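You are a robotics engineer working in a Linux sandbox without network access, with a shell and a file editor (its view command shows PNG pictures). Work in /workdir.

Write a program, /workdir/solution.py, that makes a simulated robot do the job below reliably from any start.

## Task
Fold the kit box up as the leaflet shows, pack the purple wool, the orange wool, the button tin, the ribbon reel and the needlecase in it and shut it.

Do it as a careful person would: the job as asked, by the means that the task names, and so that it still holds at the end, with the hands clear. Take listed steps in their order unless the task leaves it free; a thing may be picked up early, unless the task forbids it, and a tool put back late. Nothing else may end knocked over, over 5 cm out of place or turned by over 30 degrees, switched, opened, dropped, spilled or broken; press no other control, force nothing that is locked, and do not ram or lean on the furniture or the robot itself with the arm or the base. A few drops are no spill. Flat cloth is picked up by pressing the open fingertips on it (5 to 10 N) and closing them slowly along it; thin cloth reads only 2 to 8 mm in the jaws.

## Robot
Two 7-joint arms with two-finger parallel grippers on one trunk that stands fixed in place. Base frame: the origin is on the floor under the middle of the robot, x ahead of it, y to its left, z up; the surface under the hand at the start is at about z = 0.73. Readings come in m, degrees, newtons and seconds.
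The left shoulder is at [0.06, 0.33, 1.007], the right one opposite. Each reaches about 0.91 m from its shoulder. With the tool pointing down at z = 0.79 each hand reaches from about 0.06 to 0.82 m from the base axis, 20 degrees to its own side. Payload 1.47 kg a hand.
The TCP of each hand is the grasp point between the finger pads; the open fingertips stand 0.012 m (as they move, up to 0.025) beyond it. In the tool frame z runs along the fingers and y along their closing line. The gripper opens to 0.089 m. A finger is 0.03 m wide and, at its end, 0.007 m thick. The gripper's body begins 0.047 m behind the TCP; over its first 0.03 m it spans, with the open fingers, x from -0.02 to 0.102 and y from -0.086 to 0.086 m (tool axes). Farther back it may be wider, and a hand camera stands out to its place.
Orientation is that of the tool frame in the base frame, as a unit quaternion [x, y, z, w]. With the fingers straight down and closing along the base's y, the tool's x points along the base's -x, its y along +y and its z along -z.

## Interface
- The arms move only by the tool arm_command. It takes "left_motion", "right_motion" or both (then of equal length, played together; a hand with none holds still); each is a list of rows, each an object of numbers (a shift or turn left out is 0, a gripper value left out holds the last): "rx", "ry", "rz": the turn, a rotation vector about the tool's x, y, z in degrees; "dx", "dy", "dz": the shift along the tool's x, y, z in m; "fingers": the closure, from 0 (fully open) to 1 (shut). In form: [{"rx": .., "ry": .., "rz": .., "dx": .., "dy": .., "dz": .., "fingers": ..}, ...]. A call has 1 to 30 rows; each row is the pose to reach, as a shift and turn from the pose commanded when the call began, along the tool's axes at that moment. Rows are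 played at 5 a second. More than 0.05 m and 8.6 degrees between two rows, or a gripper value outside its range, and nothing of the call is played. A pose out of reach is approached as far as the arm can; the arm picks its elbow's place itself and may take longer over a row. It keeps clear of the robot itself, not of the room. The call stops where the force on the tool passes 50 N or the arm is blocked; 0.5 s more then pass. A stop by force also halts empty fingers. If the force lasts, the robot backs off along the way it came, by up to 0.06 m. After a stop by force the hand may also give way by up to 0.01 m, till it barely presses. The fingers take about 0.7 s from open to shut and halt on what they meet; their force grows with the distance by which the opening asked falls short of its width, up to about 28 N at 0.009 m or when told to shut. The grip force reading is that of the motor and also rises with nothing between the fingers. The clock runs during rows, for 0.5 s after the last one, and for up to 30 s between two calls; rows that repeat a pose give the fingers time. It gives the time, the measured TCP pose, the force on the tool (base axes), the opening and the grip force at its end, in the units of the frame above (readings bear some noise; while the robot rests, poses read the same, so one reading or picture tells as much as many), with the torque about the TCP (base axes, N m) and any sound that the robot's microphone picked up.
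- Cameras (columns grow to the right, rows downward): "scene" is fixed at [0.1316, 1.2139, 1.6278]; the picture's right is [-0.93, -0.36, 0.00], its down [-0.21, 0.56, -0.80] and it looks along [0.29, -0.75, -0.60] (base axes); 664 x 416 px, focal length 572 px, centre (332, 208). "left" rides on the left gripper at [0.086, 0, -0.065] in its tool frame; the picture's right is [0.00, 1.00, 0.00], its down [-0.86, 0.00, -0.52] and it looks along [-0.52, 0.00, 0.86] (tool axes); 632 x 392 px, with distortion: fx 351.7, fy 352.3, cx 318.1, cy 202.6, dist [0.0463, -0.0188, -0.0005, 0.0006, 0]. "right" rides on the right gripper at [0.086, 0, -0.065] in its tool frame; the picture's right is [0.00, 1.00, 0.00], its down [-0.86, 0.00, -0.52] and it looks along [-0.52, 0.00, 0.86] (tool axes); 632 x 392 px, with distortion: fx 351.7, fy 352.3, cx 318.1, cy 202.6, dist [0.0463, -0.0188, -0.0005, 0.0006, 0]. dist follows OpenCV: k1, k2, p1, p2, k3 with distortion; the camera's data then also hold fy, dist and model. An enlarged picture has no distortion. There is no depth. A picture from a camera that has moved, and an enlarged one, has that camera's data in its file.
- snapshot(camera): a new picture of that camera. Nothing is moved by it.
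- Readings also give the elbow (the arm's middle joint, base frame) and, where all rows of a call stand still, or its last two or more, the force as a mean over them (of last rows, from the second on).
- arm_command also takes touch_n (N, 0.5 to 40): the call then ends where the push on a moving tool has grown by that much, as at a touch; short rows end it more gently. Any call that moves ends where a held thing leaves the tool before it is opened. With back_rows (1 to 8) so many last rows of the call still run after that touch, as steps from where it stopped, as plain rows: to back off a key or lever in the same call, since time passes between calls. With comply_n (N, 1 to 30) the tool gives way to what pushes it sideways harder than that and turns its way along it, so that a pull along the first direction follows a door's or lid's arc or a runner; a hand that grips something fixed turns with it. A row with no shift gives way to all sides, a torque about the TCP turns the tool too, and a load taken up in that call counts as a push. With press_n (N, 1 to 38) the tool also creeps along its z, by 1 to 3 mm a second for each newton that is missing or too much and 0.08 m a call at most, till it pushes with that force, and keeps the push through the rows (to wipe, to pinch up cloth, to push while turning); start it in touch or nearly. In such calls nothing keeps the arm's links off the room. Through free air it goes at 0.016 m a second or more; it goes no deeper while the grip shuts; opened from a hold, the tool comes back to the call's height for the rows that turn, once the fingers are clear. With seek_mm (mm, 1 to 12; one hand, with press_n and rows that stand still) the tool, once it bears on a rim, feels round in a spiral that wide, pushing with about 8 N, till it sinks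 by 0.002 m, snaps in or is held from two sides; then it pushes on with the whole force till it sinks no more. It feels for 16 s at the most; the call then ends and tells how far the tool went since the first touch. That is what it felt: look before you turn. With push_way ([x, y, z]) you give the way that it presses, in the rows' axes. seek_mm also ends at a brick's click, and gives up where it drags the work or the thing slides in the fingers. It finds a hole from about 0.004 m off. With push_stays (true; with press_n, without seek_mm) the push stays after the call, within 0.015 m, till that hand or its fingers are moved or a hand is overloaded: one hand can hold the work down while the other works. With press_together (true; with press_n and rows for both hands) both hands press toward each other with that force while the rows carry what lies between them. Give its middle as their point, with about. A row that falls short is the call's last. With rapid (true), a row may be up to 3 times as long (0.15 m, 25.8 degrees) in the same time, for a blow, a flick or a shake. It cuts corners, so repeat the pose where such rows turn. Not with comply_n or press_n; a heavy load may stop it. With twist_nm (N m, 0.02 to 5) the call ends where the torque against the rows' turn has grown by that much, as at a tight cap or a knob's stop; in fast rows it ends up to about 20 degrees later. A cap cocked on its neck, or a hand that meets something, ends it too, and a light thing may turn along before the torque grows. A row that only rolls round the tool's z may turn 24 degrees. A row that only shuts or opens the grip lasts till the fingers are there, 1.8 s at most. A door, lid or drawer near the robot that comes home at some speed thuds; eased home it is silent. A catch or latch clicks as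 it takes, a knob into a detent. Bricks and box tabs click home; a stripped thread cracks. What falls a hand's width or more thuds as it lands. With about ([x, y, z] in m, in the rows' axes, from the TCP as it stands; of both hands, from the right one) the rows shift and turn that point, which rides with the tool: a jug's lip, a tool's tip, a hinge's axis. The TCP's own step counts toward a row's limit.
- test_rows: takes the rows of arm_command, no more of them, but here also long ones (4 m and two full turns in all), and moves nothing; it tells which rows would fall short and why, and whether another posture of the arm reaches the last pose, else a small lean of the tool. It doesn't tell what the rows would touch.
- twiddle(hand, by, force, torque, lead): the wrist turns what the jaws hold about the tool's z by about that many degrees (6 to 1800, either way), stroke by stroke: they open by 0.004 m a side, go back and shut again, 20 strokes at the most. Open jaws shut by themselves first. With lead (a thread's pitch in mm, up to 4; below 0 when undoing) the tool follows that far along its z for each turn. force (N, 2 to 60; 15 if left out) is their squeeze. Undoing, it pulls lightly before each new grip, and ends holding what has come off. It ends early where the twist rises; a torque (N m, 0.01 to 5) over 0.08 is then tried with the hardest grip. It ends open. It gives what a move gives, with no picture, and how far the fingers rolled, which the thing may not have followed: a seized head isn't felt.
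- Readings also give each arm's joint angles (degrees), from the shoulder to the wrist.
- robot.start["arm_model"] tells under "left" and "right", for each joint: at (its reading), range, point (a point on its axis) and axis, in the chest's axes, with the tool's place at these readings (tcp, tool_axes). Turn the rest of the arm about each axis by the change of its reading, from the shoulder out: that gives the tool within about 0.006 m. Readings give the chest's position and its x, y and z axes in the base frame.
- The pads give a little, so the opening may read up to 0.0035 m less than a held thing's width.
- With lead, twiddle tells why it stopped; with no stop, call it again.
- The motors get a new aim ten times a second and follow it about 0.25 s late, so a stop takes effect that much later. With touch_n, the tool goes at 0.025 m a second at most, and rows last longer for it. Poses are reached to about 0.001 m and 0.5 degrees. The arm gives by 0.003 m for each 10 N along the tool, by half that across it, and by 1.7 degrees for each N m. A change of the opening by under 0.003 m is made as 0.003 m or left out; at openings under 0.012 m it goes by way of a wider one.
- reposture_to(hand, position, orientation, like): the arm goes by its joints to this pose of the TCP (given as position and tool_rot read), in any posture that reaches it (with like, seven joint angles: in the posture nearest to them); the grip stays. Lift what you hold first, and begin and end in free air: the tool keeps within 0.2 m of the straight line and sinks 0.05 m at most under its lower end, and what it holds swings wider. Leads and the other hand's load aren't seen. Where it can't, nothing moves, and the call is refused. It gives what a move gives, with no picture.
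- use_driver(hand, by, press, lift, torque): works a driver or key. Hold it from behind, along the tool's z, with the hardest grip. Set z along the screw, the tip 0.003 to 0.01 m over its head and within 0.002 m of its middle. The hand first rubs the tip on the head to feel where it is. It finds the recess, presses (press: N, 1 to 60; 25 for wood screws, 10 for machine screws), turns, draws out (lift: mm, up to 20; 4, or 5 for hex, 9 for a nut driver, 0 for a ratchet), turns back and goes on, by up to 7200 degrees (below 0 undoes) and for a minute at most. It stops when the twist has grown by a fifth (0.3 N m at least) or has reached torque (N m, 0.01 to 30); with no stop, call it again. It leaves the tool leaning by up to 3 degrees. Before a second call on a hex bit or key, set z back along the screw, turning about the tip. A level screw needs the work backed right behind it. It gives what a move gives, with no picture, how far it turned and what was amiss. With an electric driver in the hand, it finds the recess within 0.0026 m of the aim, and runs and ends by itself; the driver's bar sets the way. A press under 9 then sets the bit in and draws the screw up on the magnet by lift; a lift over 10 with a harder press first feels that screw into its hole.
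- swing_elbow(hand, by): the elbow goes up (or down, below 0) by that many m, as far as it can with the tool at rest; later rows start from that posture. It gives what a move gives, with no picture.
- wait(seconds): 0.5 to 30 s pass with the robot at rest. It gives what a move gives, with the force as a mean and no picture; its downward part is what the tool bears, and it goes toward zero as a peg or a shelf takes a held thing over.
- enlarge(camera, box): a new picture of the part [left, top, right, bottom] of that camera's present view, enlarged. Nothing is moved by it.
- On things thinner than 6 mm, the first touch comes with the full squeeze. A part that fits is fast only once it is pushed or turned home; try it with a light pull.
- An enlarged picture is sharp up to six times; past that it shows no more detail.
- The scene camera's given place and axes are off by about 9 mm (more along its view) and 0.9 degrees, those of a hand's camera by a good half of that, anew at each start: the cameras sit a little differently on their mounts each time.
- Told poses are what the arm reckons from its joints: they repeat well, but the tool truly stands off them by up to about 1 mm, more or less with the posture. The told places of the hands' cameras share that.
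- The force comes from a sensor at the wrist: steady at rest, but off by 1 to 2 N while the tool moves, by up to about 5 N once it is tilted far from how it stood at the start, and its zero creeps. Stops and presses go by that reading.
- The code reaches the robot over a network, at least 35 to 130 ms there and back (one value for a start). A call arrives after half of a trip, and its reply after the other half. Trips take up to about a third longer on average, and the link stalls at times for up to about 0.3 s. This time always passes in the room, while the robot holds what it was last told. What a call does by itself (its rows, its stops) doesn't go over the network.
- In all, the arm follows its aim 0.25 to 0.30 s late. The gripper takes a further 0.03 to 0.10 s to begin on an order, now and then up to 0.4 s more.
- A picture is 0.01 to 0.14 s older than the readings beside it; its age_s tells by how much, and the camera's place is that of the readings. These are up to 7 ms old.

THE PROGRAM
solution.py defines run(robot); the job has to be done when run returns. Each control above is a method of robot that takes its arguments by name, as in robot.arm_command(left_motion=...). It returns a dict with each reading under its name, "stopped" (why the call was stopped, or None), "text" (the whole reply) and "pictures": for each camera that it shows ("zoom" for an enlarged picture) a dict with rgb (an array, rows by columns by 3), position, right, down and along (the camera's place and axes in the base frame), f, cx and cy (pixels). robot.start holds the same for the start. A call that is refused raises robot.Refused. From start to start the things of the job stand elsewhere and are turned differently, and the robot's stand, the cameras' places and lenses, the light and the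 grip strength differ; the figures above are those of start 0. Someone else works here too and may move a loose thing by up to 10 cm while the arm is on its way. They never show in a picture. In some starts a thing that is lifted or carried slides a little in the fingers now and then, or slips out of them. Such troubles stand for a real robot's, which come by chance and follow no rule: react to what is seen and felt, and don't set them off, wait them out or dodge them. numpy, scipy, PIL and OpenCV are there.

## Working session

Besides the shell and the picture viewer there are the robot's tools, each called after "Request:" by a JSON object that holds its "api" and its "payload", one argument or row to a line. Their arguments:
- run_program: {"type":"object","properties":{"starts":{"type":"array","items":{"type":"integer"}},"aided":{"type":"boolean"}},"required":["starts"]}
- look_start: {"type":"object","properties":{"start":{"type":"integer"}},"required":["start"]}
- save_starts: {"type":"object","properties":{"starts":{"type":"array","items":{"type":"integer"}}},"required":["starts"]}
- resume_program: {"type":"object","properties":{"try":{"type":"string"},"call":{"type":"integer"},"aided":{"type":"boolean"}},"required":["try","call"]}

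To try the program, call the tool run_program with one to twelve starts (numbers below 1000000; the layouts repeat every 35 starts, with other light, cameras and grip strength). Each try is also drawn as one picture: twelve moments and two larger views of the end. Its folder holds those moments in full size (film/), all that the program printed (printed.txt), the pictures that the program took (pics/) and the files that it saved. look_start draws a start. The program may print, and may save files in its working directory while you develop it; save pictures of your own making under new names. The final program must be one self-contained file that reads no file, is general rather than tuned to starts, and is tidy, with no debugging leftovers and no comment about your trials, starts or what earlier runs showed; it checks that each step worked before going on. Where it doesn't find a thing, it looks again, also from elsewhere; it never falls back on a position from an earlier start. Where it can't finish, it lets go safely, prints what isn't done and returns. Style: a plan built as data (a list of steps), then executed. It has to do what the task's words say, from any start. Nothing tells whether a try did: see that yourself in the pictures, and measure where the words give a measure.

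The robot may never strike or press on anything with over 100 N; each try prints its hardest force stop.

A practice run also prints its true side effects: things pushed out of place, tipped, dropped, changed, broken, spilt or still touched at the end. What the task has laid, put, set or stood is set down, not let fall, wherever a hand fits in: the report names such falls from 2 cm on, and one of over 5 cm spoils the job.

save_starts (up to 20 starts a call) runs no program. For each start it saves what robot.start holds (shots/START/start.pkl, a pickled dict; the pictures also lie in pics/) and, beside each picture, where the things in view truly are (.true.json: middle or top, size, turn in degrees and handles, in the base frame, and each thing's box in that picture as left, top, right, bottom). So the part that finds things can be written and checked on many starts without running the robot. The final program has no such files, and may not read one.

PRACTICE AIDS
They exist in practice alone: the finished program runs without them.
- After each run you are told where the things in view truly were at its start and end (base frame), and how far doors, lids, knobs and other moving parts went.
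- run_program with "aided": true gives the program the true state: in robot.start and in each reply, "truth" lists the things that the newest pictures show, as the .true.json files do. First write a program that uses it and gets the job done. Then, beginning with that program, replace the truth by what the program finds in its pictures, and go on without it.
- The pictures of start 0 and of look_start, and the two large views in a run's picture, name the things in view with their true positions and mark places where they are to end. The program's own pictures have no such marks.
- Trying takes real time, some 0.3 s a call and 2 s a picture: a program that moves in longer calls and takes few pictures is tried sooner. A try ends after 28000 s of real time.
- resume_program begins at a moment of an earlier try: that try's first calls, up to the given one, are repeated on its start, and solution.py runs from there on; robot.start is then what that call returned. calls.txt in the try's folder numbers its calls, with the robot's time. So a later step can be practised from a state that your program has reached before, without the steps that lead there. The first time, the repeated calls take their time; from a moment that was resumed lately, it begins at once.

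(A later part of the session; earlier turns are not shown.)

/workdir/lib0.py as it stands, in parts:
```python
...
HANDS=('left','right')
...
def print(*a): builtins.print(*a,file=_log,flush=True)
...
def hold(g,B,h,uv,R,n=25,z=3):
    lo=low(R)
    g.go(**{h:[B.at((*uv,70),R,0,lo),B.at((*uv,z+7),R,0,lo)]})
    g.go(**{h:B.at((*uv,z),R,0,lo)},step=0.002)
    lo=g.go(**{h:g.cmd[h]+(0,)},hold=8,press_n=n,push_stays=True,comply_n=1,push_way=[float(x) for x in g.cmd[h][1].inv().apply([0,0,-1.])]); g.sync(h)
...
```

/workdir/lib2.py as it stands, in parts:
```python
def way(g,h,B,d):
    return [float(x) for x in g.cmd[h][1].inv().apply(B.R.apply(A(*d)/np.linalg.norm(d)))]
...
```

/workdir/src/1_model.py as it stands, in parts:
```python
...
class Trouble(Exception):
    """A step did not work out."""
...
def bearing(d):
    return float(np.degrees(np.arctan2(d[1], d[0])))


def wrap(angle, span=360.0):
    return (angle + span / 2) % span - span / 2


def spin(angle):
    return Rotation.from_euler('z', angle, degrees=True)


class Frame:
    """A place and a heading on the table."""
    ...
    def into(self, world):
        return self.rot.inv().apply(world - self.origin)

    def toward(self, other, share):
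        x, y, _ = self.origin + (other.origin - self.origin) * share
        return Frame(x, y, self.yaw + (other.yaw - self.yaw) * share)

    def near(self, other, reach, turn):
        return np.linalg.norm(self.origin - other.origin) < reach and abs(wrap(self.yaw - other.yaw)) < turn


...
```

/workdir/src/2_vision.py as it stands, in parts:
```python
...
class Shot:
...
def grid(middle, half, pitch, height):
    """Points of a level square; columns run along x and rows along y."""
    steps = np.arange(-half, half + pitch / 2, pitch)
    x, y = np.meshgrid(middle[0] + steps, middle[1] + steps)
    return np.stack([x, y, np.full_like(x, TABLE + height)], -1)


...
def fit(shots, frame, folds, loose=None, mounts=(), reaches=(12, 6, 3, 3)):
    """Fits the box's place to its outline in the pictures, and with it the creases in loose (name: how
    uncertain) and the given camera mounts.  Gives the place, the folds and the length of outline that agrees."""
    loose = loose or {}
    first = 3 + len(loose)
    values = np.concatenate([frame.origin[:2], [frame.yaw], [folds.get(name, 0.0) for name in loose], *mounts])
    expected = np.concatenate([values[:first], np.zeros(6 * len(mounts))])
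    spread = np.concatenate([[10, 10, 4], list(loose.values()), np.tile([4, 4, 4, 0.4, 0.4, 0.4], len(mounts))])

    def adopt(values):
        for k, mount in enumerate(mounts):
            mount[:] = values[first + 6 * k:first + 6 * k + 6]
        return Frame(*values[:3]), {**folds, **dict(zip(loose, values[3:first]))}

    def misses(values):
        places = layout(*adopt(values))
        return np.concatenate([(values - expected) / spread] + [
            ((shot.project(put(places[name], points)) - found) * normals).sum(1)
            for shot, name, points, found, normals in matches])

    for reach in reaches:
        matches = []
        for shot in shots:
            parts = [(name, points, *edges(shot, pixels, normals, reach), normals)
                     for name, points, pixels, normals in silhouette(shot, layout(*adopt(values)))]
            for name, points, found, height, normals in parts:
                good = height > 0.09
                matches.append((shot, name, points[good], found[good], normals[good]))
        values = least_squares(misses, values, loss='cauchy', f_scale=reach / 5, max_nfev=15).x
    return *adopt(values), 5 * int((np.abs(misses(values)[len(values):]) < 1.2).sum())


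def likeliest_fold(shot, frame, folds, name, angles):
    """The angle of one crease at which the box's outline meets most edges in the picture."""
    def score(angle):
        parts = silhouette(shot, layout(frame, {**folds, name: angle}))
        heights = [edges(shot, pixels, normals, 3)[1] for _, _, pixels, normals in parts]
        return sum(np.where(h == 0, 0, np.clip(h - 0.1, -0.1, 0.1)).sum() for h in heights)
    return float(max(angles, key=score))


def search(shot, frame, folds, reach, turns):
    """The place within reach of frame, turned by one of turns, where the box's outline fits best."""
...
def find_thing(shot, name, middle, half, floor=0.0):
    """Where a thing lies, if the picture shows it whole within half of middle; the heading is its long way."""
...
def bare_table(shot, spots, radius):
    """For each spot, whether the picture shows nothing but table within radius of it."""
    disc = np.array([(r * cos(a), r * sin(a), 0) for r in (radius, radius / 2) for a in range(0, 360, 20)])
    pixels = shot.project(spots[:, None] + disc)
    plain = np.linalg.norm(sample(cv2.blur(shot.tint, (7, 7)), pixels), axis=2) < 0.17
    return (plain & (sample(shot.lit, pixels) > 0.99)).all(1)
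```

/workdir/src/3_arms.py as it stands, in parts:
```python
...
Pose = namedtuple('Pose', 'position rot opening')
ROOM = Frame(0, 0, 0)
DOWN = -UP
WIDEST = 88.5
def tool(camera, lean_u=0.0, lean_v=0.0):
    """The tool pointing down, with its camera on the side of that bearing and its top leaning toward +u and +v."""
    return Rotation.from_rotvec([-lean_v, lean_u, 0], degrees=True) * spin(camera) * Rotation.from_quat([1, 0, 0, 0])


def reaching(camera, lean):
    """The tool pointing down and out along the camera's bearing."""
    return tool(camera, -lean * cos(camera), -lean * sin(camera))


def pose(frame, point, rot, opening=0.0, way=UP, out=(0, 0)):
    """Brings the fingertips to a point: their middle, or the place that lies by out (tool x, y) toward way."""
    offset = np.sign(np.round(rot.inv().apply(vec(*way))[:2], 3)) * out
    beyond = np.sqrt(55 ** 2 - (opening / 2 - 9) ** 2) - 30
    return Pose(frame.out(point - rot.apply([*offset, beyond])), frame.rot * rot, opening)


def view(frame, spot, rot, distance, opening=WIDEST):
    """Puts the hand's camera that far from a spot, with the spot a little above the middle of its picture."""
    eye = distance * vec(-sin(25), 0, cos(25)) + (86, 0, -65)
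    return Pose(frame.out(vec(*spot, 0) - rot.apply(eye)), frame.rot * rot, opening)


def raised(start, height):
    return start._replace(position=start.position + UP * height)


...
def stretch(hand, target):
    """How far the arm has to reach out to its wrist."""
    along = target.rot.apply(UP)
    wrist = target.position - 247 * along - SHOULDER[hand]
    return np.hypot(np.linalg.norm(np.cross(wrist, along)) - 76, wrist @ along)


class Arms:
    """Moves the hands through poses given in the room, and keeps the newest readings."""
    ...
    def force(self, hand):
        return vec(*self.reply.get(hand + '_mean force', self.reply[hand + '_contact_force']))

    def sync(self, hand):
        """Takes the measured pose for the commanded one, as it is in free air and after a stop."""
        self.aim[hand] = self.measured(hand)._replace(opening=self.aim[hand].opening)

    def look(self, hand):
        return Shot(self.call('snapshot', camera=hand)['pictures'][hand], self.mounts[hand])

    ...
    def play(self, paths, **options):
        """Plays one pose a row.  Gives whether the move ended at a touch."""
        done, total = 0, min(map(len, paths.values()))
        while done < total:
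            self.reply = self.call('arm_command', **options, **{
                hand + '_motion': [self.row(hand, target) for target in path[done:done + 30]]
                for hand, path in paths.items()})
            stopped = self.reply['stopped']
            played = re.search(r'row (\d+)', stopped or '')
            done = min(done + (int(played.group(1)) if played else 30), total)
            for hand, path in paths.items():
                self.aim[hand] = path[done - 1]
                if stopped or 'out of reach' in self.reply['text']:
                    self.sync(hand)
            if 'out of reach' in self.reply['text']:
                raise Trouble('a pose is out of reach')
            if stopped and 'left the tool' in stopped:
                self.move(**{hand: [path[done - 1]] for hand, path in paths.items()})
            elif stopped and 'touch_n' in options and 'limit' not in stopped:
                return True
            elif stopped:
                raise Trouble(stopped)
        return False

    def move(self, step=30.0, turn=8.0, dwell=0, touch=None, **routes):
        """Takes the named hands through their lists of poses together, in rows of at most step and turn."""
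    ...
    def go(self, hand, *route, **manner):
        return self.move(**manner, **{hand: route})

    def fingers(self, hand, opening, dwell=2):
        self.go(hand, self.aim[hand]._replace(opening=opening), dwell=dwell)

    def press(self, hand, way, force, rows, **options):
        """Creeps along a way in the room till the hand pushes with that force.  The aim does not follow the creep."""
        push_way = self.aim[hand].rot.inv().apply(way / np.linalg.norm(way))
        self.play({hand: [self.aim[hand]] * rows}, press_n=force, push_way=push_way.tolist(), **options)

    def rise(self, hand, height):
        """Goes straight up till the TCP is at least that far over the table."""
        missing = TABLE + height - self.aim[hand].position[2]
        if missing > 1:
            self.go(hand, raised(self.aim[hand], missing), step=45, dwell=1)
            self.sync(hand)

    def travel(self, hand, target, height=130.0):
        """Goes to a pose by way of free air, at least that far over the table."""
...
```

```bash
cd /workdir && for d in runs/0[12]*; do echo "$d $(tail -1 $d/solution.py | cut -c1-100) $(wc -l < $d/calls.txt)"; done
```

```text
runs/010_start8     r=g.note(robot.arm_command(right_motion=[{'dz':-0.01}])); rep('up10',r) 
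runs/011_start8     r=g.note(robot.arm_command(right_motion=[{'dz':-0.01}])); rep('up10',r) 23
runs/012_start8     trial('side',rz(180)*DOWN,0,(-15,0,0),(3,8,15)) 34
runs/013_start8     g.zoom(B.p(100,0,30)) 37
runs/014_start8     g.zoom(B.p(100,0,30)) 27
runs/015_start8     g.zoom(B.p(100,0,30)) 44
runs/016_start8     trial('side -6',ry(-6)*rz(180)*DOWN,0,(-15,0,0)) 108
runs/017_start8     g.zoom(B.p(100,0,30)) 12
runs/018_start8     g.zoom(B.p(100,0,30)) 15
runs/019_start8     g.zoom(B.p(100,0,30)) 34
runs/020_start8     g.zoom(B.p(0,0,30),0.45) 44
runs/021_start8     print('real',time.time()-t0) 30
runs/022_start8     g.zoom(B.p(0,0,30),0.45); g.snap('right'); g.snap('left') 33
runs/023_start8     g.zoom(B.p(0,0,30),0.45); g.snap('right'); g.snap('left') 35
runs/024_start8     g.zoom(B.p(0,0,30),0.45); g.snap('right'); g.snap('left') 57
runs/025_start8     g.snap('right',(200,190,520,390)) 45
runs/026_start8         g.go(right=at(30),hold=1); g.snap('right',(140,180,500,391)) 1
runs/027_start8 STAGES=[s_sides,s_ears,s_test,s_front]; FROM=2 90
runs/028_start8 STAGES=[s_sides,s_ears,s_front,s_roll]; FROM=3 94
runs/029_start8 STAGES=[s_sides,s_ears,s_front,s_roll]; FROM=3 111bash: runs/010_start8/calls.txt: No such file or directory
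```

```bash
cd /workdir && for n in 035 036 037 039 040; do d=runs/${n}_start8; echo "#### $d"; awk '/^def snd/{p=1} p' $d/solution.py | grep -v "^def snd" | tail -14 | cut -c1-220; cut -c1-170 $d/log.txt | tail -24; done
```

```text
#### runs/035_start8
[57] down: L -1.8,0.2,5.3 R -2.3,0.9,34.8 LS=0 
[59] edge2: L -8.8,0.4,5.5 R -2.0,0.8,34.5  
[63] lifted: L -11.3,2.3,10.5 R -1.2,0.9,34.1 LS=58 [0.423, 0.096, 0.731] 16.0 tilt 0
[67] arc: L -16.1,5.4,20.3 R 3.5,1.6,34.5 LBE=-14 LFE=-14 LS=142 
[72] pressed: L -17.3,4.1,19.7 R 4.7,2.0,33.8 LBE=-73 LFE=-73 LS=160 
[75] released: L - R -1.3,0.2,35.8 LBE=-35 LFE=-35 LS=90 
== s_ears
[81] hold: L -2.4,1.1,26.5 R -0.7,0.3,35.1  
rise err [ -6.5  -3.6 -21.6]
[86] ear start: L -0.9,-0.8,29.7 R -  
[89] ear a: L -0.9,-0.7,30.1 R - RFE=44 RS=90 
[94] ear c: L -0.8,-0.7,29.7 R -0.9,-0.0,0.2 RFE=150 RS=87 
[97] ear off: L -0.5,-0.6,29.1 R - RFE=85 RS=86 
[100] ear start: L -1.1,-0.9,29.7 R -0.4,0.2,0.2  
[102] ear a: L -0.7,-0.9,29.2 R -0.7,-0.3,-0.3 LFE=44 
[108] ear c: L -0.8,-0.8,29.6 R - LFE=151 LS=86 
[110] ear off: L -0.8,-0.7,30.1 R -0.6,0.2,-0.2 LFE=86 
== s_front
table 0.3
[115] edge: L -0.6,-0.7,29.5 R -1.3,-5.6,4.5  [0.423, 0.097, 0.731] 16.0 tilt 0
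[117] lift1: L -0.7,-0.6,29.6 R 0.4,-5.1,0.3 FW=5 IW=3 WT=4 
[119] down: L -0.7,-0.7,29.5 R -0.7,-1.6,3.6 FW=0 IW=1 WT=1 
[120] edge2: L -0.5,-0.6,29.5 R -1.4,-5.4,4.7  
[125] lifted: L -0.5,-0.7,29.5 R -2.0,-4.2,4.9 FW=52 IW=11 WT=12 
#### runs/036_start8
== s_roll
[126] 90: L -0.8,-0.4,29.9 R 0.2,-1.6,-0.3 BW=0 FW=87 IW=6 LBE=-35 LFE=89 LS=86 L=-0 RBE=-39 RFE=89 RS=86 WT=7 [0.423, 0.097, 0.731] 16.0 tilt 0
[128] pre 45: L -0.5,-0.5,29.7 R -0.9,-4.9,1.4 FW=91 IW=13 LFE=93 RFE=93 WT=34 
[129] pre 75: L -0.7,-0.5,29.7 R -0.6,-3.4,3.4 IW=12 LFE=95 RFE=95 WT=62 
[132] pre off: L -0.6,0.1,29.6 R -0.4,0.3,0.1 FW=48 IW=2 LFE=86 RFE=85 WT=29 
[133] roll start: L -0.2,0.8,29.7 R -  
[137] roll 70: L 0.2,0.5,29.5 R -0.9,-2.2,2.5 FW=91 IW=10 LFE=94 RFE=94 WT=60 
[138] roll 90 50.7/49.5 1.5: L 0.4,0.5,29.3 R -0.7,-3.9,3.7 IW=13 LFE=96 LS=87 RFE=96 RS=87 WT=73 
[140] roll 110 45.5/44.2 3.1: L 0.4,0.6,29.1 R -2.9,-5.8,8.3 IW=19 LS=88 RS=88 WT=82 
[141] roll 130 38.5/36.4 4.3: L 0.5,0.7,29.1 R -3.0,-6.2,9.3 IW=21 LFE=93 LS=90 RFE=93 RS=90 WT=98 
[142] roll 150 28.9/26.4 5.7: L 0.4,0.6,29.1 R -2.1,-5.4,10.8 IW=42 RFE=92 
[144] roll 165 21.5/17.7 7.9: L 0.6,0.7,29.1 R -2.0,-4.5,10.0 FW=90 IW=58 LFE=92 
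[146] squeeze 21.5 25.8: L 0.7,0.6,28.8 R -4.3,-2.5,17.1 LFE=90 RFE=90 
[]
[148] roll off: L 0.2,0.8,29.4 R - FW=52 IW=31 LFE=88 RFE=88 WT=56 
#### runs/037_start8
== s_t
[146] now: L 0.7,0.6,28.8 R -4.3,-2.5,17.1 BW=0 FW=90 IW=58 LBE=-35 LFE=90 LS=90 RBE=-39 RFE=90 RS=90 WT=98 [0.423, 0.097, 0.731] 16.0 tilt 0
[147] up 3 21.1 26.3: L 0.5,0.7,29.1 R -1.5,-1.0,11.4 IW=59 
[]
[148] up 6 21.1 25.7: L 0.3,0.8,29.4 R 1.2,-0.6,5.7  
[]
[149] up 9 20.7 24.9: L 0.0,0.8,29.7 R 4.0,0.7,0.2 FW=89 IW=61 WT=97 
[]
[150] up 12 20.0 23.6: L -0.4,0.7,30.1 R 4.6,1.1,0.1 IW=62 [0.423, 0.097, 0.732] 16.0 tilt 0
[]
#### runs/039_start8
    def st(tag,r): g.say(f'{tag} {g.r[h+"_opening"]*1000:.1f} {g.r[h+"_finger_force"]} tip {np.round(tip(g,B,h),1)} {snd(r)}',B)
    g.cmd[h]=B.at((0,-73,10),T(0),0)[:2]; g.w[h]=0
    st('a',g.go(right=[B.at((0,-72.5,5),T(0),12)],step=0.004,hold=3))
    st('b',g.go(right=[B.at((0,-72.5,24),T(0),12)],step=0.006,hold=1))
    st('c',g.go(right=B.at((0,-73,24),T(0),0),step=0.003,hold=3))
    st('d',g.go(right=B.at((0,-73,14),T(0),0),step=0.003,hold=1))
    st('e',g.go(right=B.at((0,-73,6),T(0),0),step=0.003,hold=1))
    st('f',g.go(right=[B.at((0,-73,12),T(0),0),B.at((0,-73,12),T(0),30)],hold=2))
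    g.snap('left')
    st('g',g.go(right=[B.at((0,-73,65),T(0),30),B.at((0,-73,65),T(0),0)],hold=2))
    r=g.go(right=[B.at((0,-73,40),T(0),0)],step=0.003,hold=2); st('h',r); print(r['text'][:900])
    st('i',g.go(right=[B.at((0,-73,90),T(0),0)],hold=2))
    g.snap('left')
STAGES=[s_t]; FROM=0
time_s: 168.9
left_position: [0.4099, 0.1416, 0.7604]
left_tool_rot: [0.587, 0.782, -0.127, 0.17]
left_contact_force: [0.1, 1.3, 28.8]
left_mean force: [0.23, 1.27, 28.73]
left_still pressing with: 30
left_moment: [0.18, 0.04, 0.01]
left_opening: 0.0
left_finger_force: 21.9
left_joint angles: [-84.6, -26.0, 110.9, 147.3, 89.5, 39.9, 57.4]
left_elbow: [0.0951, 0.1812, 1.2621]
right_position: [0.4428, 0.0283, 0.8061]
right_tool_rot: [0.99, 0.142, 0.0, -0.002]
right_contact_force: [-8.5, -6.6, 22.0]
right_mean force: [-8.51, -6.54, 21.86]
right_moment: [-0.14, 0.13, -0.01]
right_opening: 0.0
right_finger_force: 21.8
right_joint angles: [47.3, 23.0, -4.6, 115.2, 3.1, 41.8, 24.6]
right_elbow: [0.1729, -0.213, 1.256]
right joints allow a turn about the tool's z of: [190.0, -240.0]
chest position: [-0.0009, -0.0003, 1.0069]
chest axes: [[1.0, 0.0, 0.0009], [0.0, 1.0, 0.0003], [-0.0009, -0.0003,
[170] i 0.0 22.7 tip [  0.5 -72.9  90.4] []: L -0.2,1.4,29.8 R -0.6,0.0,0.4 FW=89 
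#### runs/040_start8
    for s in (1,-1):
        C=Crease(B,(92*s,222),(s,0),41,90)
        lift(g,'left',C,6); over2(g,'left',C,165)
def s_flap(g):
    B=trueframe(g)
    C=Crease(B,(0,268.7),(0,1),40.3,0)
    g.jump('left',C.at(47,90,30,3))
    lift(g,'left',C,6,w=30); over2(g,'left',C,185,25,w=20,lean=15)
    g.zoom(B.p(0,150,30),0.45)
def s_pre(g):
    B=trueframe(g)
    g.jump('left',B.at((0,50,90),T(90,0,25),0)); hold(g,B,'left',(0,50),T(90,0,25),30)
    g.jump('right',B.at((0,-73,90),T(0),0)); g.say('pre')
STAGES=[s_pre,s_backears,s_wings,s_flap]; FROM=1
[192] ear off: L - R - RBE=85 
[195] ear start: L - R - LLW=0 
[197] ear a: L -0.3,0.3,-0.2 R 0.1,-0.5,0.1 LBE=43 
[203] ear c: L 0.9,0.2,-0.1 R -0.9,-0.1,0.0 LBE=154 
[205] ear off: L -0.1,-0.4,-0.2 R - LBE=87 
== s_wings
[217] hold: L - R -3.1,-2.9,24.9 LF=0 RLW=0 [0.493, 0.081, 0.731] -5.0 tilt 0
table 0.1
[222] edge: L 11.0,0.1,0.2 R -0.8,-0.2,33.9 RLW=4 [0.493, 0.081, 0.732] -5.0 tilt 0
[226] lifted: L 7.4,0.1,4.3 R -0.8,-0.1,33.5 IW=91 RLW=61 
[229] arc: L 6.9,-0.1,7.6 R -2.3,-1.2,33.3 RLW=151 
[232] released: L - R -0.9,-0.2,33.7 RLW=77 
table 0.0
[237] edge: L -5.9,0.1,8.4 R -0.5,0.3,33.3  
[242] lifted: L - R -0.8,0.1,33.4  
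[244] arc: L -8.8,0.1,4.9 R 1.8,1.1,34.1  
[247] released: L - R -1.7,-1.2,35.1  
== s_flap
table 1.5
[255] edge: L -0.3,8.1,3.8 R -2.0,-1.4,35.4 LF=1 
STOP stopped in row 4 (left hand): the held thing left 
[260] lifted: L -3.1,9.9,8.2 R -1.7,-1.2,35.1 LF=56 
[269] arc: L 0.9,-0.8,2.5 R -1.8,-1.3,35.2 LF=172 
[272] released: L - R -1.5,-1.0,34.8 LF=101 
```

```bash
cd /workdir && head -10 runs/039_start8/log.txt | cut -c1-200; for n in 041 042 043 044; do grep -h -A1 "edge\|lifted" runs/${n}_start8/log.txt | grep -v "^--" | cut -c1-130 | head -12; done
```

```text
== s_t
[155] a 13.3 3.2 tip [ -1.2 -72.1   2.5] ['heard: click, click']: L 0.4,0.9,29.3 R -1.0,-3.3,7.9 BW=0 FW=90 IW=99 LBE=-35 LFE=90 LS=90 RBE=-39 RFE=90 RS=90 WT=80 [0.423, 0.097, 0.731] 16.0 tilt 0
STOP stopped in row 3 (right hand): the held thing left
[157] b 11.5 0.1 tip [  0.2 -72.3  24.6] []: L -0.6,1.3,29.9 R -0.0,-0.5,0.0  
[159] c 9.6 27.5 tip [  0.5 -73.1  25.1] []: L -0.4,1.3,30.0 R 0.1,-0.7,1.9 IW=100 WT=81 
[161] d 9.6 27.8 tip [  0.6 -72.9  24.9] []: L 0.2,1.2,29.2 R -9.2,-5.2,20.7  
[162] e 9.6 27.6 tip [  1.3 -73.   22.6] []: L 0.9,1.0,28.4 R -13.9,-8.1,33.4 IW=99 
[164] f 30.3 0.0 tip [  0.  -72.8  11.4] []: L -0.4,1.4,29.9 R - IW=98 
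[166] g 0.0 22.9 tip [  0.1 -72.9  65.3] []: L -0.3,1.4,29.8 R -  
[169] h 0.0 21.8 tip [  0.1 -71.4  51.9] []: L 0.6,1.2,28.7 R -10.0,-3.9,21.9 IW=91 WT=88 
[281] edge: L -7.3,-1.3,7.0 R -1.4,-0.9,34.9 BW=-0 IW=91 LBE=87 LLW=0 LS=90 L=0 LF=101 RBE=85 RLW=77 RS=90 [0.493, 0.081, 0.732] -
[285] lifted: L -11.8,-0.3,10.1 R -0.6,-0.2,34.4 LLW=58 
[288] arc: L -17.9,-1.0,16.9 R 5.8,5.1,33.8 LLW=172 
[308] edge: L 0.0,4.9,1.8 R -0.5,-3.7,1.0 RLW=77 [0.49, 0.079, 0.731] -5.0 tilt 0
[311] lifted: L -0.1,1.4,-0.6 R -0.3,-1.3,0.0 LS=90 L=40 LF=75 [0.49, 0.082, 0.733] -5.0 tilt 1
table 1.3
[318] edge: L 0.1,5.0,1.6 R -0.6,-3.7,1.1 LLW=90 L=0 LF=91 [0.49, 0.079, 0.732] -5.0 tilt 0
[321] lifted: L 0.1,1.4,-0.2 R -0.4,-1.1,0.1 LS=90 L=40 LF=75 [0.489, 0.082, 0.732] -5.0 tilt 1
table 1.5
[327] edge: L 0.1,5.5,2.2 R -0.4,-4.1,1.1 LLW=90 L=0 LF=91 [0.49, 0.079, 0.732] -5.0 tilt 0
[330] lifted: L -0.1,1.5,0.0 R -0.7,-1.5,0.1 LS=90 L=38 LF=75 [0.489, 0.082, 0.733] -5.0 tilt 1
[334] lid rest: L 0.4,-0.3,-0.1 R -0.9,-0.4,0.6 L=8 LF=84 RBE=85 [0.49, 0.082, 0.732] -5.0 tilt 0
```

```bash
cd /workdir && cat > src/4_job.py <<'EOF'


# ---------------------------------------------------------------- keeping track

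FRONT_WORK = Frame(470, 190, 0)
BACK_WORK = Frame(480, 130, -5)
PARKED = {'left': pose(ROOM, (380, 420, 260), tool(0), WIDEST), 'right': pose(ROOM, (420, -200, 260), tool(0), WIDEST)}
EASY_STRETCH = 630

# The hand that steadies the box: where it presses and how hard (None: it grips), and how the other one looks on.
Hold = namedtuple('Hold', 'hand spot rot force watch')
BASE_BY_RIGHT = Hold('right', (0, -50), tool(-90, 0, -25), 35, ((0, 30), 90))
BASE_BY_LEFT = Hold('left', (0, 50), tool(90, 0, 25), 30, ((0, -50), -90))
FRONT_WALL = Hold('right', (0, -73), tool(0), None, ((0, 90), 90))
LID = Hold('right', (0, 160), tool(-90, 0, -25), 35, ((0, 200), 90))
TRAY = Hold('right', (-35, -15), tool(-90, 0, -30), 25, ((0, 110), 90))
FROM_THE_FRONT = ((0, 10), -90)


class Job:
    """The arms, and what is known of the box and the things."""

    def __init__(self, robot):
        self.arms, self.box, self.hold = Arms(robot), None, None
        self.folds, self.things = {}, {}


def other(hand):
    return 'left' if hand == 'right' else 'right'


def free_hand(job):
    """The hand that can look at the box, with the spot to look at and its camera's bearing."""
    return (other(job.hold.hand), *job.hold.watch) if job.hold else ('right', *FROM_THE_FRONT)


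def clearance(job):
    """A height at which a hand passes over the box."""
    return 130 if job.folds.get('back', 0) < 10 else 230


def recognise(job, shot, folds):
    """Takes the box's place from a picture, searching round about if it was moved.  Gives whether it was seen."""
    loose = {name: 4.0 for name in folds}
    for searching in (False, True):
        guess = search(shot, job.box, folds, 140, range(-45, 46, 3)) if searching else job.box
        box, fitted, agreeing, visible = fit([shot], guess, folds, loose)
        if agreeing > max(250, 0.45 * visible):
            job.box, job.folds = box, fitted
            return True
    return False


def look_at_box(job, *creases):
    """Measures the box's place and the given creases, from one side after another till the picture agrees."""
    hand, spot, camera = free_hand(job)
    for swing, distance in ((0, 330), (-50 if camera > 0 else 50, 380), (0, 450)):
        job.arms.travel(hand, view(job.box, spot, tool(camera + swing), distance), clearance(job))
        shot = job.arms.look(hand)
        if recognise(job, shot, job.folds):
            for name in creases:
                job.folds[name] = likeliest_fold(shot, job.box, job.folds, name)
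            return
    raise Trouble('the box is not to be seen')


def require(job, least, most, *creases):
    look_at_box(job, *creases)
    for name in creases:
        if not least < job.folds[name] < most:
            raise Trouble(f'the crease {name} stands at {job.folds[name]:.0f} degrees')


def pin(job, hand, contact, force):
    """Sets the shut fingertips down on the box and leaves them pressing."""
    job.arms.travel(hand, raised(contact, 7))
    job.arms.go(hand, contact, step=2)
    job.arms.press(hand, DOWN, force, 9, push_stays=True, comply_n=1)
    job.arms.sync(hand)
    if job.arms.force(hand)[2] < force / 2:
        raise Trouble('the box is not held down')


def unpin(job, hand):
    job.arms.sync(hand)
    job.arms.press(hand, DOWN, 1, 6, comply_n=1)
    job.arms.sync(hand)


def take_hold(job, hold):
    """Steadies the box in the given way, or leaves it free."""
    arms = job.arms
    if job.hold is hold:
        return
    if job.hold:
        hand, force, job.hold = job.hold.hand, job.hold.force, None
        if force:
            unpin(job, hand)
        else:
            arms.fingers(hand, 30)
        arms.rise(hand, 130)
    if hold:
        spot, camera = hold.watch
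        arms.travel(other(hold.hand), view(job.box, spot, tool(camera), 330), clearance(job))
        if hold.force:
            pin(job, hold.hand, pose(job.box, (*hold.spot, CARD), hold.rot, 0, DOWN, (15, 6)), hold.force)
        else:
            arms.travel(hold.hand, pose(job.box, (*hold.spot, 22), hold.rot, 30))
            arms.go(hold.hand, pose(job.box, (*hold.spot, 22), hold.rot), dwell=2)
        job.hold = hold
        if not hold.force and not 7 < arms.opening(hold.hand) < 13:
            raise Trouble('the front wall is not in the grip')
        look_at_box(job)


# ---------------------------------------------------------------- the things

TABLE_VIEWS = [view(ROOM, spot, reaching(camera, 25), distance) for spot, camera, distance in (
    ((630, -80), 80, 500), ((560, -120), 0, 520), ((520, 120), 45, 480), ((400, -100), 45, 480))]
SLOTS = {'purple wool': (-46, -26), 'orange wool': (9, -26), 'button tin': (21, 38), 'ribbon reel': (-42, 37),
         'needlecase': (56, -18.5)}
Grasp = namedtuple('Grasp', 'pose width lean')


def survey(job, names):
    """Finds the named things, from one view after another.  Gives the pictures."""
    shots, missing = [], set(names)
    for target in TABLE_VIEWS:
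        job.arms.travel('right', target, clearance(job))
        shots.append(job.arms.look('right'))
        for name in list(missing):
            place = find_thing(shots[-1], name, (620, -30), 400)
            if place:
                job.things[name] = place
                missing.remove(name)
        if not missing:
            return shots
    raise Trouble(f'not found: {", ".join(missing)}')


def grip_pose(place, camera, lean, width, height=4.0):
    """The tool round a thing that lies at place, its lowest fingertip corner that far over the thing's underside."""
    rot = reaching(camera, lean)
    beyond = np.interp(lean, (0, 25, 45, 55), (0, 4, 10, 14))
    corner = place.origin - ROOM.origin + vec(cos(camera), sin(camera), 0) * (beyond - 15 * cos(lean) * (lean > 0))
    return pose(ROOM, corner + UP * height, rot, width, DOWN, (15, 0))


def choose_grasp(name, place):
    """The plainest grasp that is in reach: upright and across the thing, if that can be."""
    length, width = THINGS[name][:2]
    outward = bearing(place.origin - SHOULDER['right'])
    ways = [(0, outward, width)] if length == width else [
        (abs(askew), place.yaw + askew, width) for askew in range(-30, 31, 10)] + [(length - 25, place.yaw + 90, length)]
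    options = [(cost + lean, Grasp(grip_pose(place, outward + wrap(camera - outward, 180), lean, span), span, lean))
               for cost, camera, span in ways for lean in (0, 15, 25, 35, 45, 55)]
    options = [option for option in options if stretch('right', raised(option[1].pose, 30)) < EASY_STRETCH]
    if not options:
        raise Trouble(f'the {name} is out of reach')
    return min(options, key=lambda option: option[0])[1]


def approach(job, name):
    """Brings the right hand close before a thing and gives the grasp for it as it lies now."""
    for _ in range(4):
        before = job.things[name]
        target = choose_grasp(name, before).pose
        back = target.rot.apply(-UP) * 110
        job.arms.travel('right', Pose(target.position + back, target.rot, WIDEST))
        place = find_thing(job.arms.look('right'), name, before.origin, 150)
        if not place:
            survey(job, [name])
            continue
        job.things[name] = place
        if np.linalg.norm(place.origin - before.origin) < 25:
            return choose_grasp(name, place)
    raise Trouble(f'the {name} is not to be seen')


def check_grip(job, name, grasp):
    if not grasp.width - 6 < job.arms.opening('right') < grasp.width + 5:
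        raise Trouble(f'the {name} is not in the grip')


def pick_up(job, name, grasp):
    arms, opened = job.arms, grasp.pose._replace(opening=min(grasp.width + 28, WIDEST))
    arms.go('right', raised(opened, 45), raised(opened, 18), step=45)
    if arms.go('right', opened, step=4, touch=4):
        raise Trouble(f'the fingers came down on the {name}')
    arms.fingers('right', grasp.width - 10)
    check_grip(job, name, grasp)
    arms.go('right', raised(arms.aim['right'], 26))


def set_down(job, name, grasp, target, spread):
    """Lowers the held thing till it bears, and lets go."""
    arms, closed = job.arms, target._replace(opening=job.arms.aim['right'].opening)
    check_grip(job, name, grasp)
    if not arms.go('right', raised(closed, -6), step=4, touch=3):
        raise Trouble(f'the {name} found no rest')
    arms.fingers('right', arms.opening('right') + spread)
    arms.rise('right', 100)


def in_the_way(job, points):
    """For each point, whether a thing that lay there would be met by the box or by the hands at work on it."""
    def within(frame, half, front, back=360):
        u, v, _ = frame.into(points).T
        return (np.abs(u) < half) & (front < v) & (v < back)

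    zones = [(BACK_WORK, 235, -125), (BACK_WORK, 140, -205)]
    if not job.folds:
        zones += [(FRONT_WORK, 235, -170), (FRONT_WORK, 150, -255)]
        zones += [(frame, 195, -190) for frame in slide(job.box, FRONT_WORK)]
        zones += [(frame, 150, -235) for frame in slide(job.box, FRONT_WORK)]
    else:
        zones += [(job.box, 170, -150)]
    return np.any([within(*zone) for zone in zones], 0)


def put_aside(job, name):
    """Moves a thing to the nearest bare spot that is out of the way and in easy reach."""
    spots = grid((480, -120), 240, 15, 0).reshape(-1, 3)
    distance = np.linalg.norm(spots - SHOULDER['right'] * (1, 1, 0) - (0, 0, TABLE), axis=1)
    bare = bare_table(survey(job, [name])[0], spots, 42) & ~in_the_way(job, spots) & (distance < 680)
    for neighbour, place in job.things.items():
        bare &= (np.linalg.norm(spots - place.origin, axis=1) > 90) | (neighbour == name)
    grasp = approach(job, name)
    place, bare = job.things[name], bare & (distance > 300 + 4 * grasp.lean)
    if not bare.any():
        raise Trouble(f'there is no room to put the {name} aside')
    spot = min(spots[bare], key=lambda spot: np.linalg.norm(spot - place.origin))
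    swing = spin(bearing(spot - SHOULDER['right']) - bearing(place.origin - SHOULDER['right']))
    target = Pose(spot + swing.apply(grasp.pose.position - place.origin), swing * grasp.pose.rot, grasp.width - 10)
    pick_up(job, name, grasp)
    job.arms.go('right', raised(target, 26), raised(target, 10), step=25)
    set_down(job, name, grasp, target, 20)
    job.things[name] = Frame(*spot[:2], place.yaw + swing.as_rotvec(degrees=True)[2])


def make_room(job):
    job.arms.travel('left', PARKED['left'])
    for _ in range(len(THINGS) + 2):
        survey(job, THINGS)
        obstacles = [name for name, place in job.things.items() if in_the_way(job, place.origin[None])[0]]
        if not obstacles:
            return
        put_aside(job, min(obstacles, key=lambda name: job.things[name].origin[1]))
    raise Trouble('things still lie in the way')


def pack(job, name):
    arms = job.arms
    arms.travel('left', PARKED['left'], clearance(job))
    grasp = approach(job, name)
    if grasp.lean or grasp.width != THINGS[name][1]:
        put_aside(job, name)
        grasp = approach(job, name)
    pick_up(job, name, grasp)

    def over_slot(height):
        return pose(job.box, (*SLOTS[name], CARD + 4 + height), tool(-90), grasp.width)._replace(opening=grasp.width - 10)

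    beside = pose(job.box, (0, -150, 30), tool(-90), grasp.width - 10)
    arms.go('right', beside, raised(beside, 100), step=35, dwell=1)
    check_grip(job, name, grasp)
    if not recognise(job, arms.look('right'), job.folds):
        raise Trouble('the box is not to be seen')
    arms.go('right', over_slot(75), over_slot(55))
    set_down(job, name, grasp, over_slot(0), 6)
    arms.travel('right', view(job.box, (0, 10), tool(-90), 300))
    shot = arms.look('right')
    recognise(job, shot, job.folds)
    place = find_thing(shot, name, job.box.origin, 150, CARD)
    if not place or (np.abs(job.box.into(place.origin)[:2]) > (75, 55)).any():
        raise Trouble(f'the {name} is not in the box')
    job.things[name] = place


# ---------------------------------------------------------------- the flat blank

def find_blank(job):
    job.arms.travel('right', PARKED['right'])
    for spot, camera in (((540, 240), 0), ((600, 280), -60), ((450, 150), 0), ((560, 380), 0)):
        job.arms.travel('left', view(ROOM, spot, reaching(camera, 25), 520))
        shot = job.arms.look('left')
        guess = search(shot, Frame(*spot, 0), {}, 240, range(-180, 180, 4))
        box, _, agreeing, _ = fit([shot], guess, {})
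        if agreeing > 600:
            job.box = box
            return
    raise Trouble('the flat box is not to be seen')


def slide(start, goal):
    """The places by which the blank slides to the goal, turning about its middle."""
    middle, turn = vec(0, 64, 0), wrap(goal.yaw - start.yaw)
    shift = goal.out(middle) - start.out(middle)
    for share in np.linspace(0, 1, int(max(np.linalg.norm(shift) / 10, abs(turn) / 3)) + 2):
        yaw = start.yaw + turn * share
        yield Frame(*(start.out(middle) + shift * min(1.0, 1.5 * share) - spin(yaw).apply(middle))[:2], yaw)


def square_blank(job):
    """Slides the blank to the work place between two fingertips, set into opposite notches of its edge."""
    for _ in range(4):
        if job.box.near(FRONT_WORK, 12, 3):
            return
        frames = list(slide(job.box, FRONT_WORK))
        side = 1 if wrap(job.box.yaw) + FRONT_WORK.yaw > 0 else -1
        notches = {'right': (vec(-102 * side, -142, 0), vec(-20 * side, -20, 0)),
                   'left': (vec(118 * side, 138, 0), vec(30 * side, 12, 0))}
        entries, ways = {}, {}
        for hand, (notch, outward) in notches.items():
            spans = [frame.out(notch) - SHOULDER[hand] for frame in frames]
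            farthest = max(np.linalg.norm(span[:2]) for span in spans)
            rot = reaching(bearing(sum(spans)), np.interp(farthest, (600, 850), (15, 42)))
            points = [frames[0].out(notch + outward)] + [frame.out(notch) for frame in frames]
            ways[hand] = [pose(ROOM, point - ROOM.origin - UP, rot, 0, DOWN, (15, 0)) for point in points]
            entries[hand] = raised(ways[hand][0], 10)
            job.arms.travel(hand, raised(entries[hand], 100))
        job.arms.move(**{hand: [entry] for hand, entry in entries.items()})
        job.arms.move(step=3, **{hand: way[:1] for hand, way in ways.items()})
        job.arms.move(step=8, **{hand: way[1:2] for hand, way in ways.items()})
        job.arms.move(dwell=1, **{hand: way[2:] for hand, way in ways.items()})
        job.arms.move(step=20, **{hand: [raised(way[-1], 7), raised(way[-1], 60)] for hand, way in ways.items()})
        find_blank(job)
    raise Trouble('the blank does not come to lie square')


def calibrate(job):
    """Measures the blank from several sides, and with it how the hands' cameras sit on their mounts."""
    views = {'left': (((0, 190), 0, 25), ((0, -60), 0, 25), ((0, 64), -90, 20), ((0, 64), 90, 0)),
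             'right': (((0, -100), 0, 25), ((0, 20), 80, 30))}
    shots = []
    for hand in ('right', 'left'):
        job.arms.travel(other(hand), PARKED[other(hand)])
        for spot, camera, lean in views[hand]:
            job.arms.travel(hand, view(job.box, spot, reaching(camera, lean), 330))
            shots.append(job.arms.look(hand))
    job.box, _, agreeing, visible = fit(shots, job.box, {}, mounts=list(job.arms.mounts.values()))
    if agreeing < 0.6 * visible:
        raise Trouble('the pictures of the blank disagree')
EOF
cat > src/5_fold.py <<'EOF'


# ---------------------------------------------------------------- folding

class Crease:
    """Poses in the plane square to a crease: so far out from it and so far up."""

    def __init__(self, box, name, width, camera, opening):
        self.box, self.width, self.camera, self.opening = box, width, camera, opening
        self.root, self.outward = (vec(*pair, 0) for pair in PANELS[name][1:3])

    def pad(self, out, up, opening=None, lean=0.0, side=1):
        """Puts the pad of the outer finger there, or with side -1 that of the inner one."""
        opening = opening or self.opening
        return pose(self.box, self.root + self.outward * out + UP * up, tool(self.camera, *self.outward[:2] * lean),
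                    opening, self.outward * side, (0, opening / 2))

    def behind(self, angle, lean=0.0):
        """The outer pad on the back of the panel as it stands at that angle."""
        out = 0.75 * self.width
        return self.pad(out * cos(angle) + 1.5 * sin(angle), 1.5 + out * sin(angle) - 1.5 * cos(angle), lean=lean)


def lift_edge(job, hand, crease, force=10.0):
    """Presses a finger's pad on the edge of a flat panel and swings it up."""
    arms, edge, radius = job.arms, crease.width, crease.width - force / 2
    for _ in range(3):
        arms.travel(hand, crease.pad(edge + 7, 7, lean=3))
        through = crease.pad(edge + 7, -5, lean=3)
        if not arms.go(hand, through, step=3, touch=2):
            continue
        level = arms.aim[hand].position[2] - through.position[2] - 7
        arms.go(hand, crease.pad(edge + 5, level, lean=3), crease.pad(edge, level, lean=3), step=4)
        arms.press(hand, crease.box.rot.apply(-crease.outward), force, 7)
        arc = [crease.pad(radius * cos(angle), level + radius * sin(angle), lean=3)
               for angle in (0, 1.5, 3.5, 6, 9, 12, 16, *range(20, 66, 5))]
        arms.aim[hand] = arc[0]
        arms.go(hand, *arc[1:])
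        if np.linalg.norm(arms.force(hand)) > 0.3 * force:
            return
    raise Trouble('the edge slips off the finger')


def bend_over(job, hand, crease, angle, lean=0.0, force=None):
    """Bends a lifted panel over so far that it springs back to where it belongs."""
    arms = job.arms
    arms.go(hand, *(crease.behind(a, lean) for a in np.linspace(90, angle, 9)), step=7, dwell=1)
    if force:
        arms.press(hand, crease.box.rot.apply(DOWN - 0.3 * crease.outward), force, 26)
    arms.go(hand, *(crease.behind(a, lean) for a in np.linspace(angle, 80, 6)[1:]),
            crease.pad(20, 45, lean=lean), crease.pad(20, 85, lean=lean), dwell=1)
    arms.sync(hand)


def raise_sides(job):
    for side in (1, -1):
        if job.folds.get(('side', side), 0) < 75:
            crease = Crease(job.box, ('side', side), 48.5, 90, 80)
            lift_edge(job, 'left', crease)
            bend_over(job, 'left', crease, 160, force=26)
            job.folds.update({('side', side): 90, ('ear', side, 1): -37, ('ear', side, -1): -37})
    require(job, 75, 105, ('side', 1), ('side', -1))


def turn_ears(job, end):
    """Sweeps the two ears at one end inward with the shut fingertips, well past square."""
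    hand = other(job.hold.hand)

    def tip(side, u, beyond, lean, height=14):
        return pose(job.box, (side * u, end * (73.3 + beyond), height), tool(0, side * lean, 30 * end), 0,
                    (0, -end, 0), (0, 7))

    for side in (1, -1):
        if job.folds['ear', side, end] < 65:
            job.arms.travel(hand, tip(side, 165, 26, 8))
            job.arms.go(hand, *(tip(side, *at) for at in ((135, 38, 8), (100, 42, 8), (77, 34, 8))), step=14)
            job.arms.go(hand, *(tip(side, *at) for at in ((58, 15, 2), (53, -3, -3), (53, -28, -8), (62, -37, -8))),
                        step=12, dwell=16)
            job.arms.go(hand, *(tip(side, *at) for at in ((50, -25, -8), (50, -3, -3), (50, 22, 0), (50, 22, 0, 85))),
                        step=20)
            job.folds['ear', side, end] = 86
    require(job, 65, 115, ('ear', 1, end), ('ear', -1, end))


def crease_front(job):
    """Raises the front wall and creases its upper half over the ears."""
    crease = Crease(job.box, 'front', 102, 0, 16)

    def behind(angle, opening=30):
        return crease.pad(2 * cos(angle) - 38 * sin(angle) - 2, 52 + 38 * cos(angle) + 2 * sin(angle), opening, 12)

    lift_edge(job, 'right', crease, 6)
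    job.arms.go('right', crease.pad(22, 88, 50, 8), behind(0, 35), step=8, dwell=1)
    job.arms.go('right', *map(behind, (15, 30, 45, 60, 75)), dwell=3)
    job.arms.go('right', *map(behind, (60, 45, 30, 15)), crease.pad(20, 92, 30, 12), crease.pad(60, 105, 30, 20), step=12)
    job.folds.update(front=48, top=29, inner=2)
    job.arms.rise('right', 170)
    require(job, 25, 80, 'front')


def lock_front(job):
    """Rolls the inner wall down with one finger while the other backs the front wall, and clicks its tabs home."""
    arms, crease = job.arms, Crease(job.box, 'front', 102, 0, 50)

    def rolled(angle, lean, opening=None, radius=36):
        out, up = 3 * cos(angle) - radius * sin(angle) - 4, 52 + radius * cos(angle) + 3 * sin(angle)
        return crease.pad(out, up, opening or (1.5 - out) / cos(lean), lean, -1)

    def astride(v, height, opening):
        return pose(job.box, (0, v, height), tool(0), opening)

    arms.travel('right', crease.pad(80, 62, 50, 45, -1), 170)
    arms.go('right', crease.pad(50, 76, 50, 45, -1), crease.pad(20, 86, 50, 45, -1), rolled(20, 45, 50, 38),
            rolled(45, 45, 55, 38), rolled(70, 42, 58, 38), step=12, dwell=1)
    for angle, lean in ((90, 33), (110, 24), (130, 16), (150, 8), (165, 3)):
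        arms.go('right', rolled(angle, lean), step=6, turn=4, dwell=1)
    arms.go('right', astride(-64, 20, 30), astride(-63.5, 3, 31), step=4, dwell=2)
    for place in ((-65, 3, 22), (-67, 4, 0), (-70, 7, 0), (-73, 10, 0), (-72.5, 5, 12)):
        arms.go('right', astride(*place), step=3, dwell=3)
    arms.go('right', astride(-72.5, 12, 30), astride(-73, 65, 30), astride(-73, 62, 0), dwell=2)
    arms.go('right', astride(-73, 56, 0), step=3)
    arms.press('right', DOWN, 22, 12)
    arms.sync('right')
    arms.rise('right', 130)
    job.folds.update({name: 90 for name in ('front', 'top', 'inner', ('side', 1), ('side', -1), ('ear', 1, -1),
                                            ('ear', -1, -1))})
    require(job, 80, 100, 'front')


def move_tray(job):
    route = [job.box.toward(BACK_WORK, share) for share in np.linspace(0, 1, 12)[1:]]
    job.arms.go('right', *(pose(frame, (*FRONT_WALL.spot, 22), FRONT_WALL.rot) for frame in route), dwell=1)
    job.box = BACK_WORK
    look_at_box(job)
    if not job.box.near(BACK_WORK, 20, 6):
        raise Trouble('the tray did not follow the hand')


def fold_wings(job):
    for side in (1, -1):
        if job.folds.get(('wing', side), 0) < 78:
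            crease = Crease(job.box, ('wing', side), 41, 90, 80)
            lift_edge(job, 'left', crease)
            bend_over(job, 'left', crease, 184)
            job.folds['wing', side] = 90
    require(job, 78, 110, ('wing', 1), ('wing', -1))


def fold_flap(job):
    crease = Crease(job.box, 'flap', 40.3, 0, 30)
    lift_edge(job, 'left', crease)
    bend_over(job, 'left', crease, 118, lean=15)
    job.folds['flap'] = 54
    require(job, 30, 80, 'flap')


def raise_back(job):
    """Takes the lid by a wing and stands the back wall up; it springs back half way."""
    def on_wing(angle, opening, back=0):
        rot = tool(-90, 0, 50 - angle)
        point = vec(92, 76.5 + 125 * cos(angle) - 20 * sin(angle), 1.5 + 125 * sin(angle) + 20 * cos(angle))
        return pose(job.box, point - rot.apply(UP * back), rot, opening)

    arms = job.arms
    arms.travel('left', on_wing(0, 36, 150))
    arms.go('left', on_wing(0, 36))
    arms.go('left', on_wing(0, 0), dwell=1)
    if not 1 < arms.opening('left') < 6:
        raise Trouble('the wing is not in the grip')
    arms.go('left', *(on_wing(angle, 0) for angle in (*range(6, 91, 6), 94)), dwell=14)
    arms.go('left', *(on_wing(angle, 0) for angle in range(86, 49, -6)), dwell=1)
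    arms.go('left', on_wing(50, 30), on_wing(50, 30), on_wing(50, 30, 120), dwell=1)
    job.folds['back'] = 39
    require(job, 22, 100, 'back')


def shut(job):
    """The left hand pushes the lid over and holds it while the right one tucks its flap in behind the front wall."""
    arms = job.arms
    look_at_box(job)
    box = job.box

    def behind_lid(back, lid, out, lean, opening=0):
        angle = back + lid
        point = (0, 76.5 + 49.1 * cos(back) + out * cos(angle) + 1.5 * sin(angle),
                 1.5 + 49.1 * sin(back) + out * sin(angle) - 1.5 * cos(angle))
        touching = 7 if angle + lean < 180 else 0 if opening else -7
        return pose(box, point, tool(0, 0, lean), opening, (0, -1, 0), (0, opening / 2 + touching))

    def astride(ajar, opening=80):
        lean = ajar + np.degrees(np.arcsin((11.7 * cos(ajar) - 2 * sin(ajar)) / opening))
        return pose(box, (0, 78.5, 40.4), tool(0, 0, lean), opening, (0, 1, 0), (0, opening / 2))

    def in_front(v, height, lean):
        return pose(box, (0, v, height), tool(-90, 0, -lean), 0, (0, 1, 0), (15, 7))

    def on_flap(ajar, flap, deeper, lean):
        angle = flap - ajar
        return in_front(76.5 - 143.1 * cos(ajar) - 26 * cos(angle) - 1.5 * sin(angle) + deeper,
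                        50.6 + 143.1 * sin(ajar) - 26 * sin(angle) + 1.5 * cos(angle), lean)

    arms.travel('left', pose(box, (0, 320, 70), tool(0, 0, 50)), 230)
    pin(job, 'right', pose(box, (0, -77.5, 52), tool(-90, 0, -20), 0, (0, 1, 0), (9, 0)), 18)
    arms.go('left', pose(box, (0, 300, 45), tool(0, 0, 50)), *(behind_lid(back, 0, 120, 50) for back in range(20, 91, 10)),
            *(behind_lid(90, *at) for at in ((10, 100, 50), (22, 85, 48), (35, 80, 45), (48, 80, 36))), step=20, dwell=1)
    arms.go('left', *(behind_lid(90, *at) for at in ((48, 80, 32, 30), (52, 80, 30, 60), (58, 80, 27, 86))), dwell=1)
    arms.go('left', astride(30, 86), astride(30), step=6, turn=3, dwell=1)
    unpin(job, 'right')
    arms.go('right', raised(arms.aim['right'], 3), in_front(-112, 62, 20), in_front(-112, 125, 12), on_flap(30, 35, 0, 8))
    arms.move(left=[astride(24)], right=[on_flap(24, 45, 0, 8)], step=6, dwell=1)
    arms.go('right', *(on_flap(24, *at) for at in ((60, 0, 8), (75, 1, 6), (90, 3, 4), (105, 5, 2), (114, 7, 1))),
            step=3, dwell=1)
    arms.move(left=[astride(ajar) for ajar in (20, 16, 12)],
              right=[on_flap(ajar, 90 + ajar, 7, 1) for ajar in (20, 16, 12)], step=2, dwell=1)
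    arms.go('right', in_front(-80, 60, 1), in_front(-110, 90, 10), step=8)
    arms.go('left', astride(6), astride(-1), step=4, turn=1.5, dwell=10)
    arms.go('left', astride(4), astride(10, 88), step=4, turn=2, dwell=1)
    arms.rise('left', 130)
    arms.travel('left', PARKED['left'])
    job.folds.update(back=90, lid=90, flap=90)
    require(job, 84, 100, 'lid')


# ---------------------------------------------------------------- the plan

Step = namedtuple('Step', 'what hold action arguments', defaults=[()])
PLAN = [
    Step('find the flat box', None, find_blank),
    Step('make room for folding', None, make_room),
    Step('lay the blank square', None, square_blank),
    Step('measure the blank', None, calibrate),
    Step('raise the side walls', BASE_BY_RIGHT, raise_sides),
    Step('turn in the front ears', BASE_BY_LEFT, turn_ears, [-1]),
    Step('raise the front wall', BASE_BY_LEFT, crease_front),
    Step('roll the front wall over and lock it', BASE_BY_LEFT, lock_front),
    Step('draw the tray nearer', FRONT_WALL, move_tray),
    Step('turn in the back ears', FRONT_WALL, turn_ears, [1]),
    Step('fold the wings', LID, fold_wings),
    Step('fold the flap', LID, fold_flap),
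    Step('raise the back wall', TRAY, raise_back),
    *(Step(f'pack the {name}', None, pack, [name]) for name in THINGS),
    Step('shut the lid', None, shut),
]
ATTEMPTS = 3


def let_go(job):
    """Frees the box and brings both hands up clear of it."""
    take_hold(job, None)
    for hand in HANDS:
        job.arms.sync(hand)
        job.arms.fingers(hand, max(job.arms.aim[hand].opening, job.arms.opening(hand) + 10))
        job.arms.rise(hand, 200)


def carry_out(job, step):
    for _ in range(ATTEMPTS):
        try:
            take_hold(job, step.hold)
            step.action(job, *step.arguments)
            return True
        except Trouble as trouble:
            print(f'{step.what}: {trouble}')
            let_go(job)
    return False


def run(robot):
    job = Job(robot)
    for number, step in enumerate(PLAN):
        if not carry_out(job, step):
            print('Not done:', '; '.join(step.what for step in PLAN[number:]))
            return
    job.arms.travel('right', PARKED['right'])
    print('The box is folded, packed and shut.')
EOF
python3 - <<'EOF'
s=open('/workdir/src/2_vision.py').read()
s=s.replace("""    return *adopt(values), 5 * int((np.abs(misses(values)[len(values):]) < 1.2).sum())""","""    return *adopt(values), 5 * int((np.abs(misses(values)[len(values):]) < 1.2).sum()), 5 * visible""")
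s=s.replace("""        matches = []
        for shot in shots:""","""        matches, visible = [], 0
        for shot in shots:""")
s=s.replace("""                good = height > 0.09
""","""                good = height > 0.09
                visible += np.count_nonzero(height)
""")
s=s.replace("Gives the place, the folds and the length of outline that agrees.","Gives the place, the folds, and how much of the outline agrees\n    and how much is in view.")
s=s.replace("def likeliest_fold(shot, frame, folds, name, angles):","def likeliest_fold(shot, frame, folds, name, angles=range(-45, 130, 3)):")
open('/workdir/src/2_vision.py','w').write(s)
s=open('/workdir/src/3_arms.py').read()
s=s.replace("elif stopped and 'touch_n' in options and 'limit' not in stopped:","elif stopped and 'touch_n' in options:")
open('/workdir/src/3_arms.py','w').write(s)
EOF
```

```text
(no output)
```

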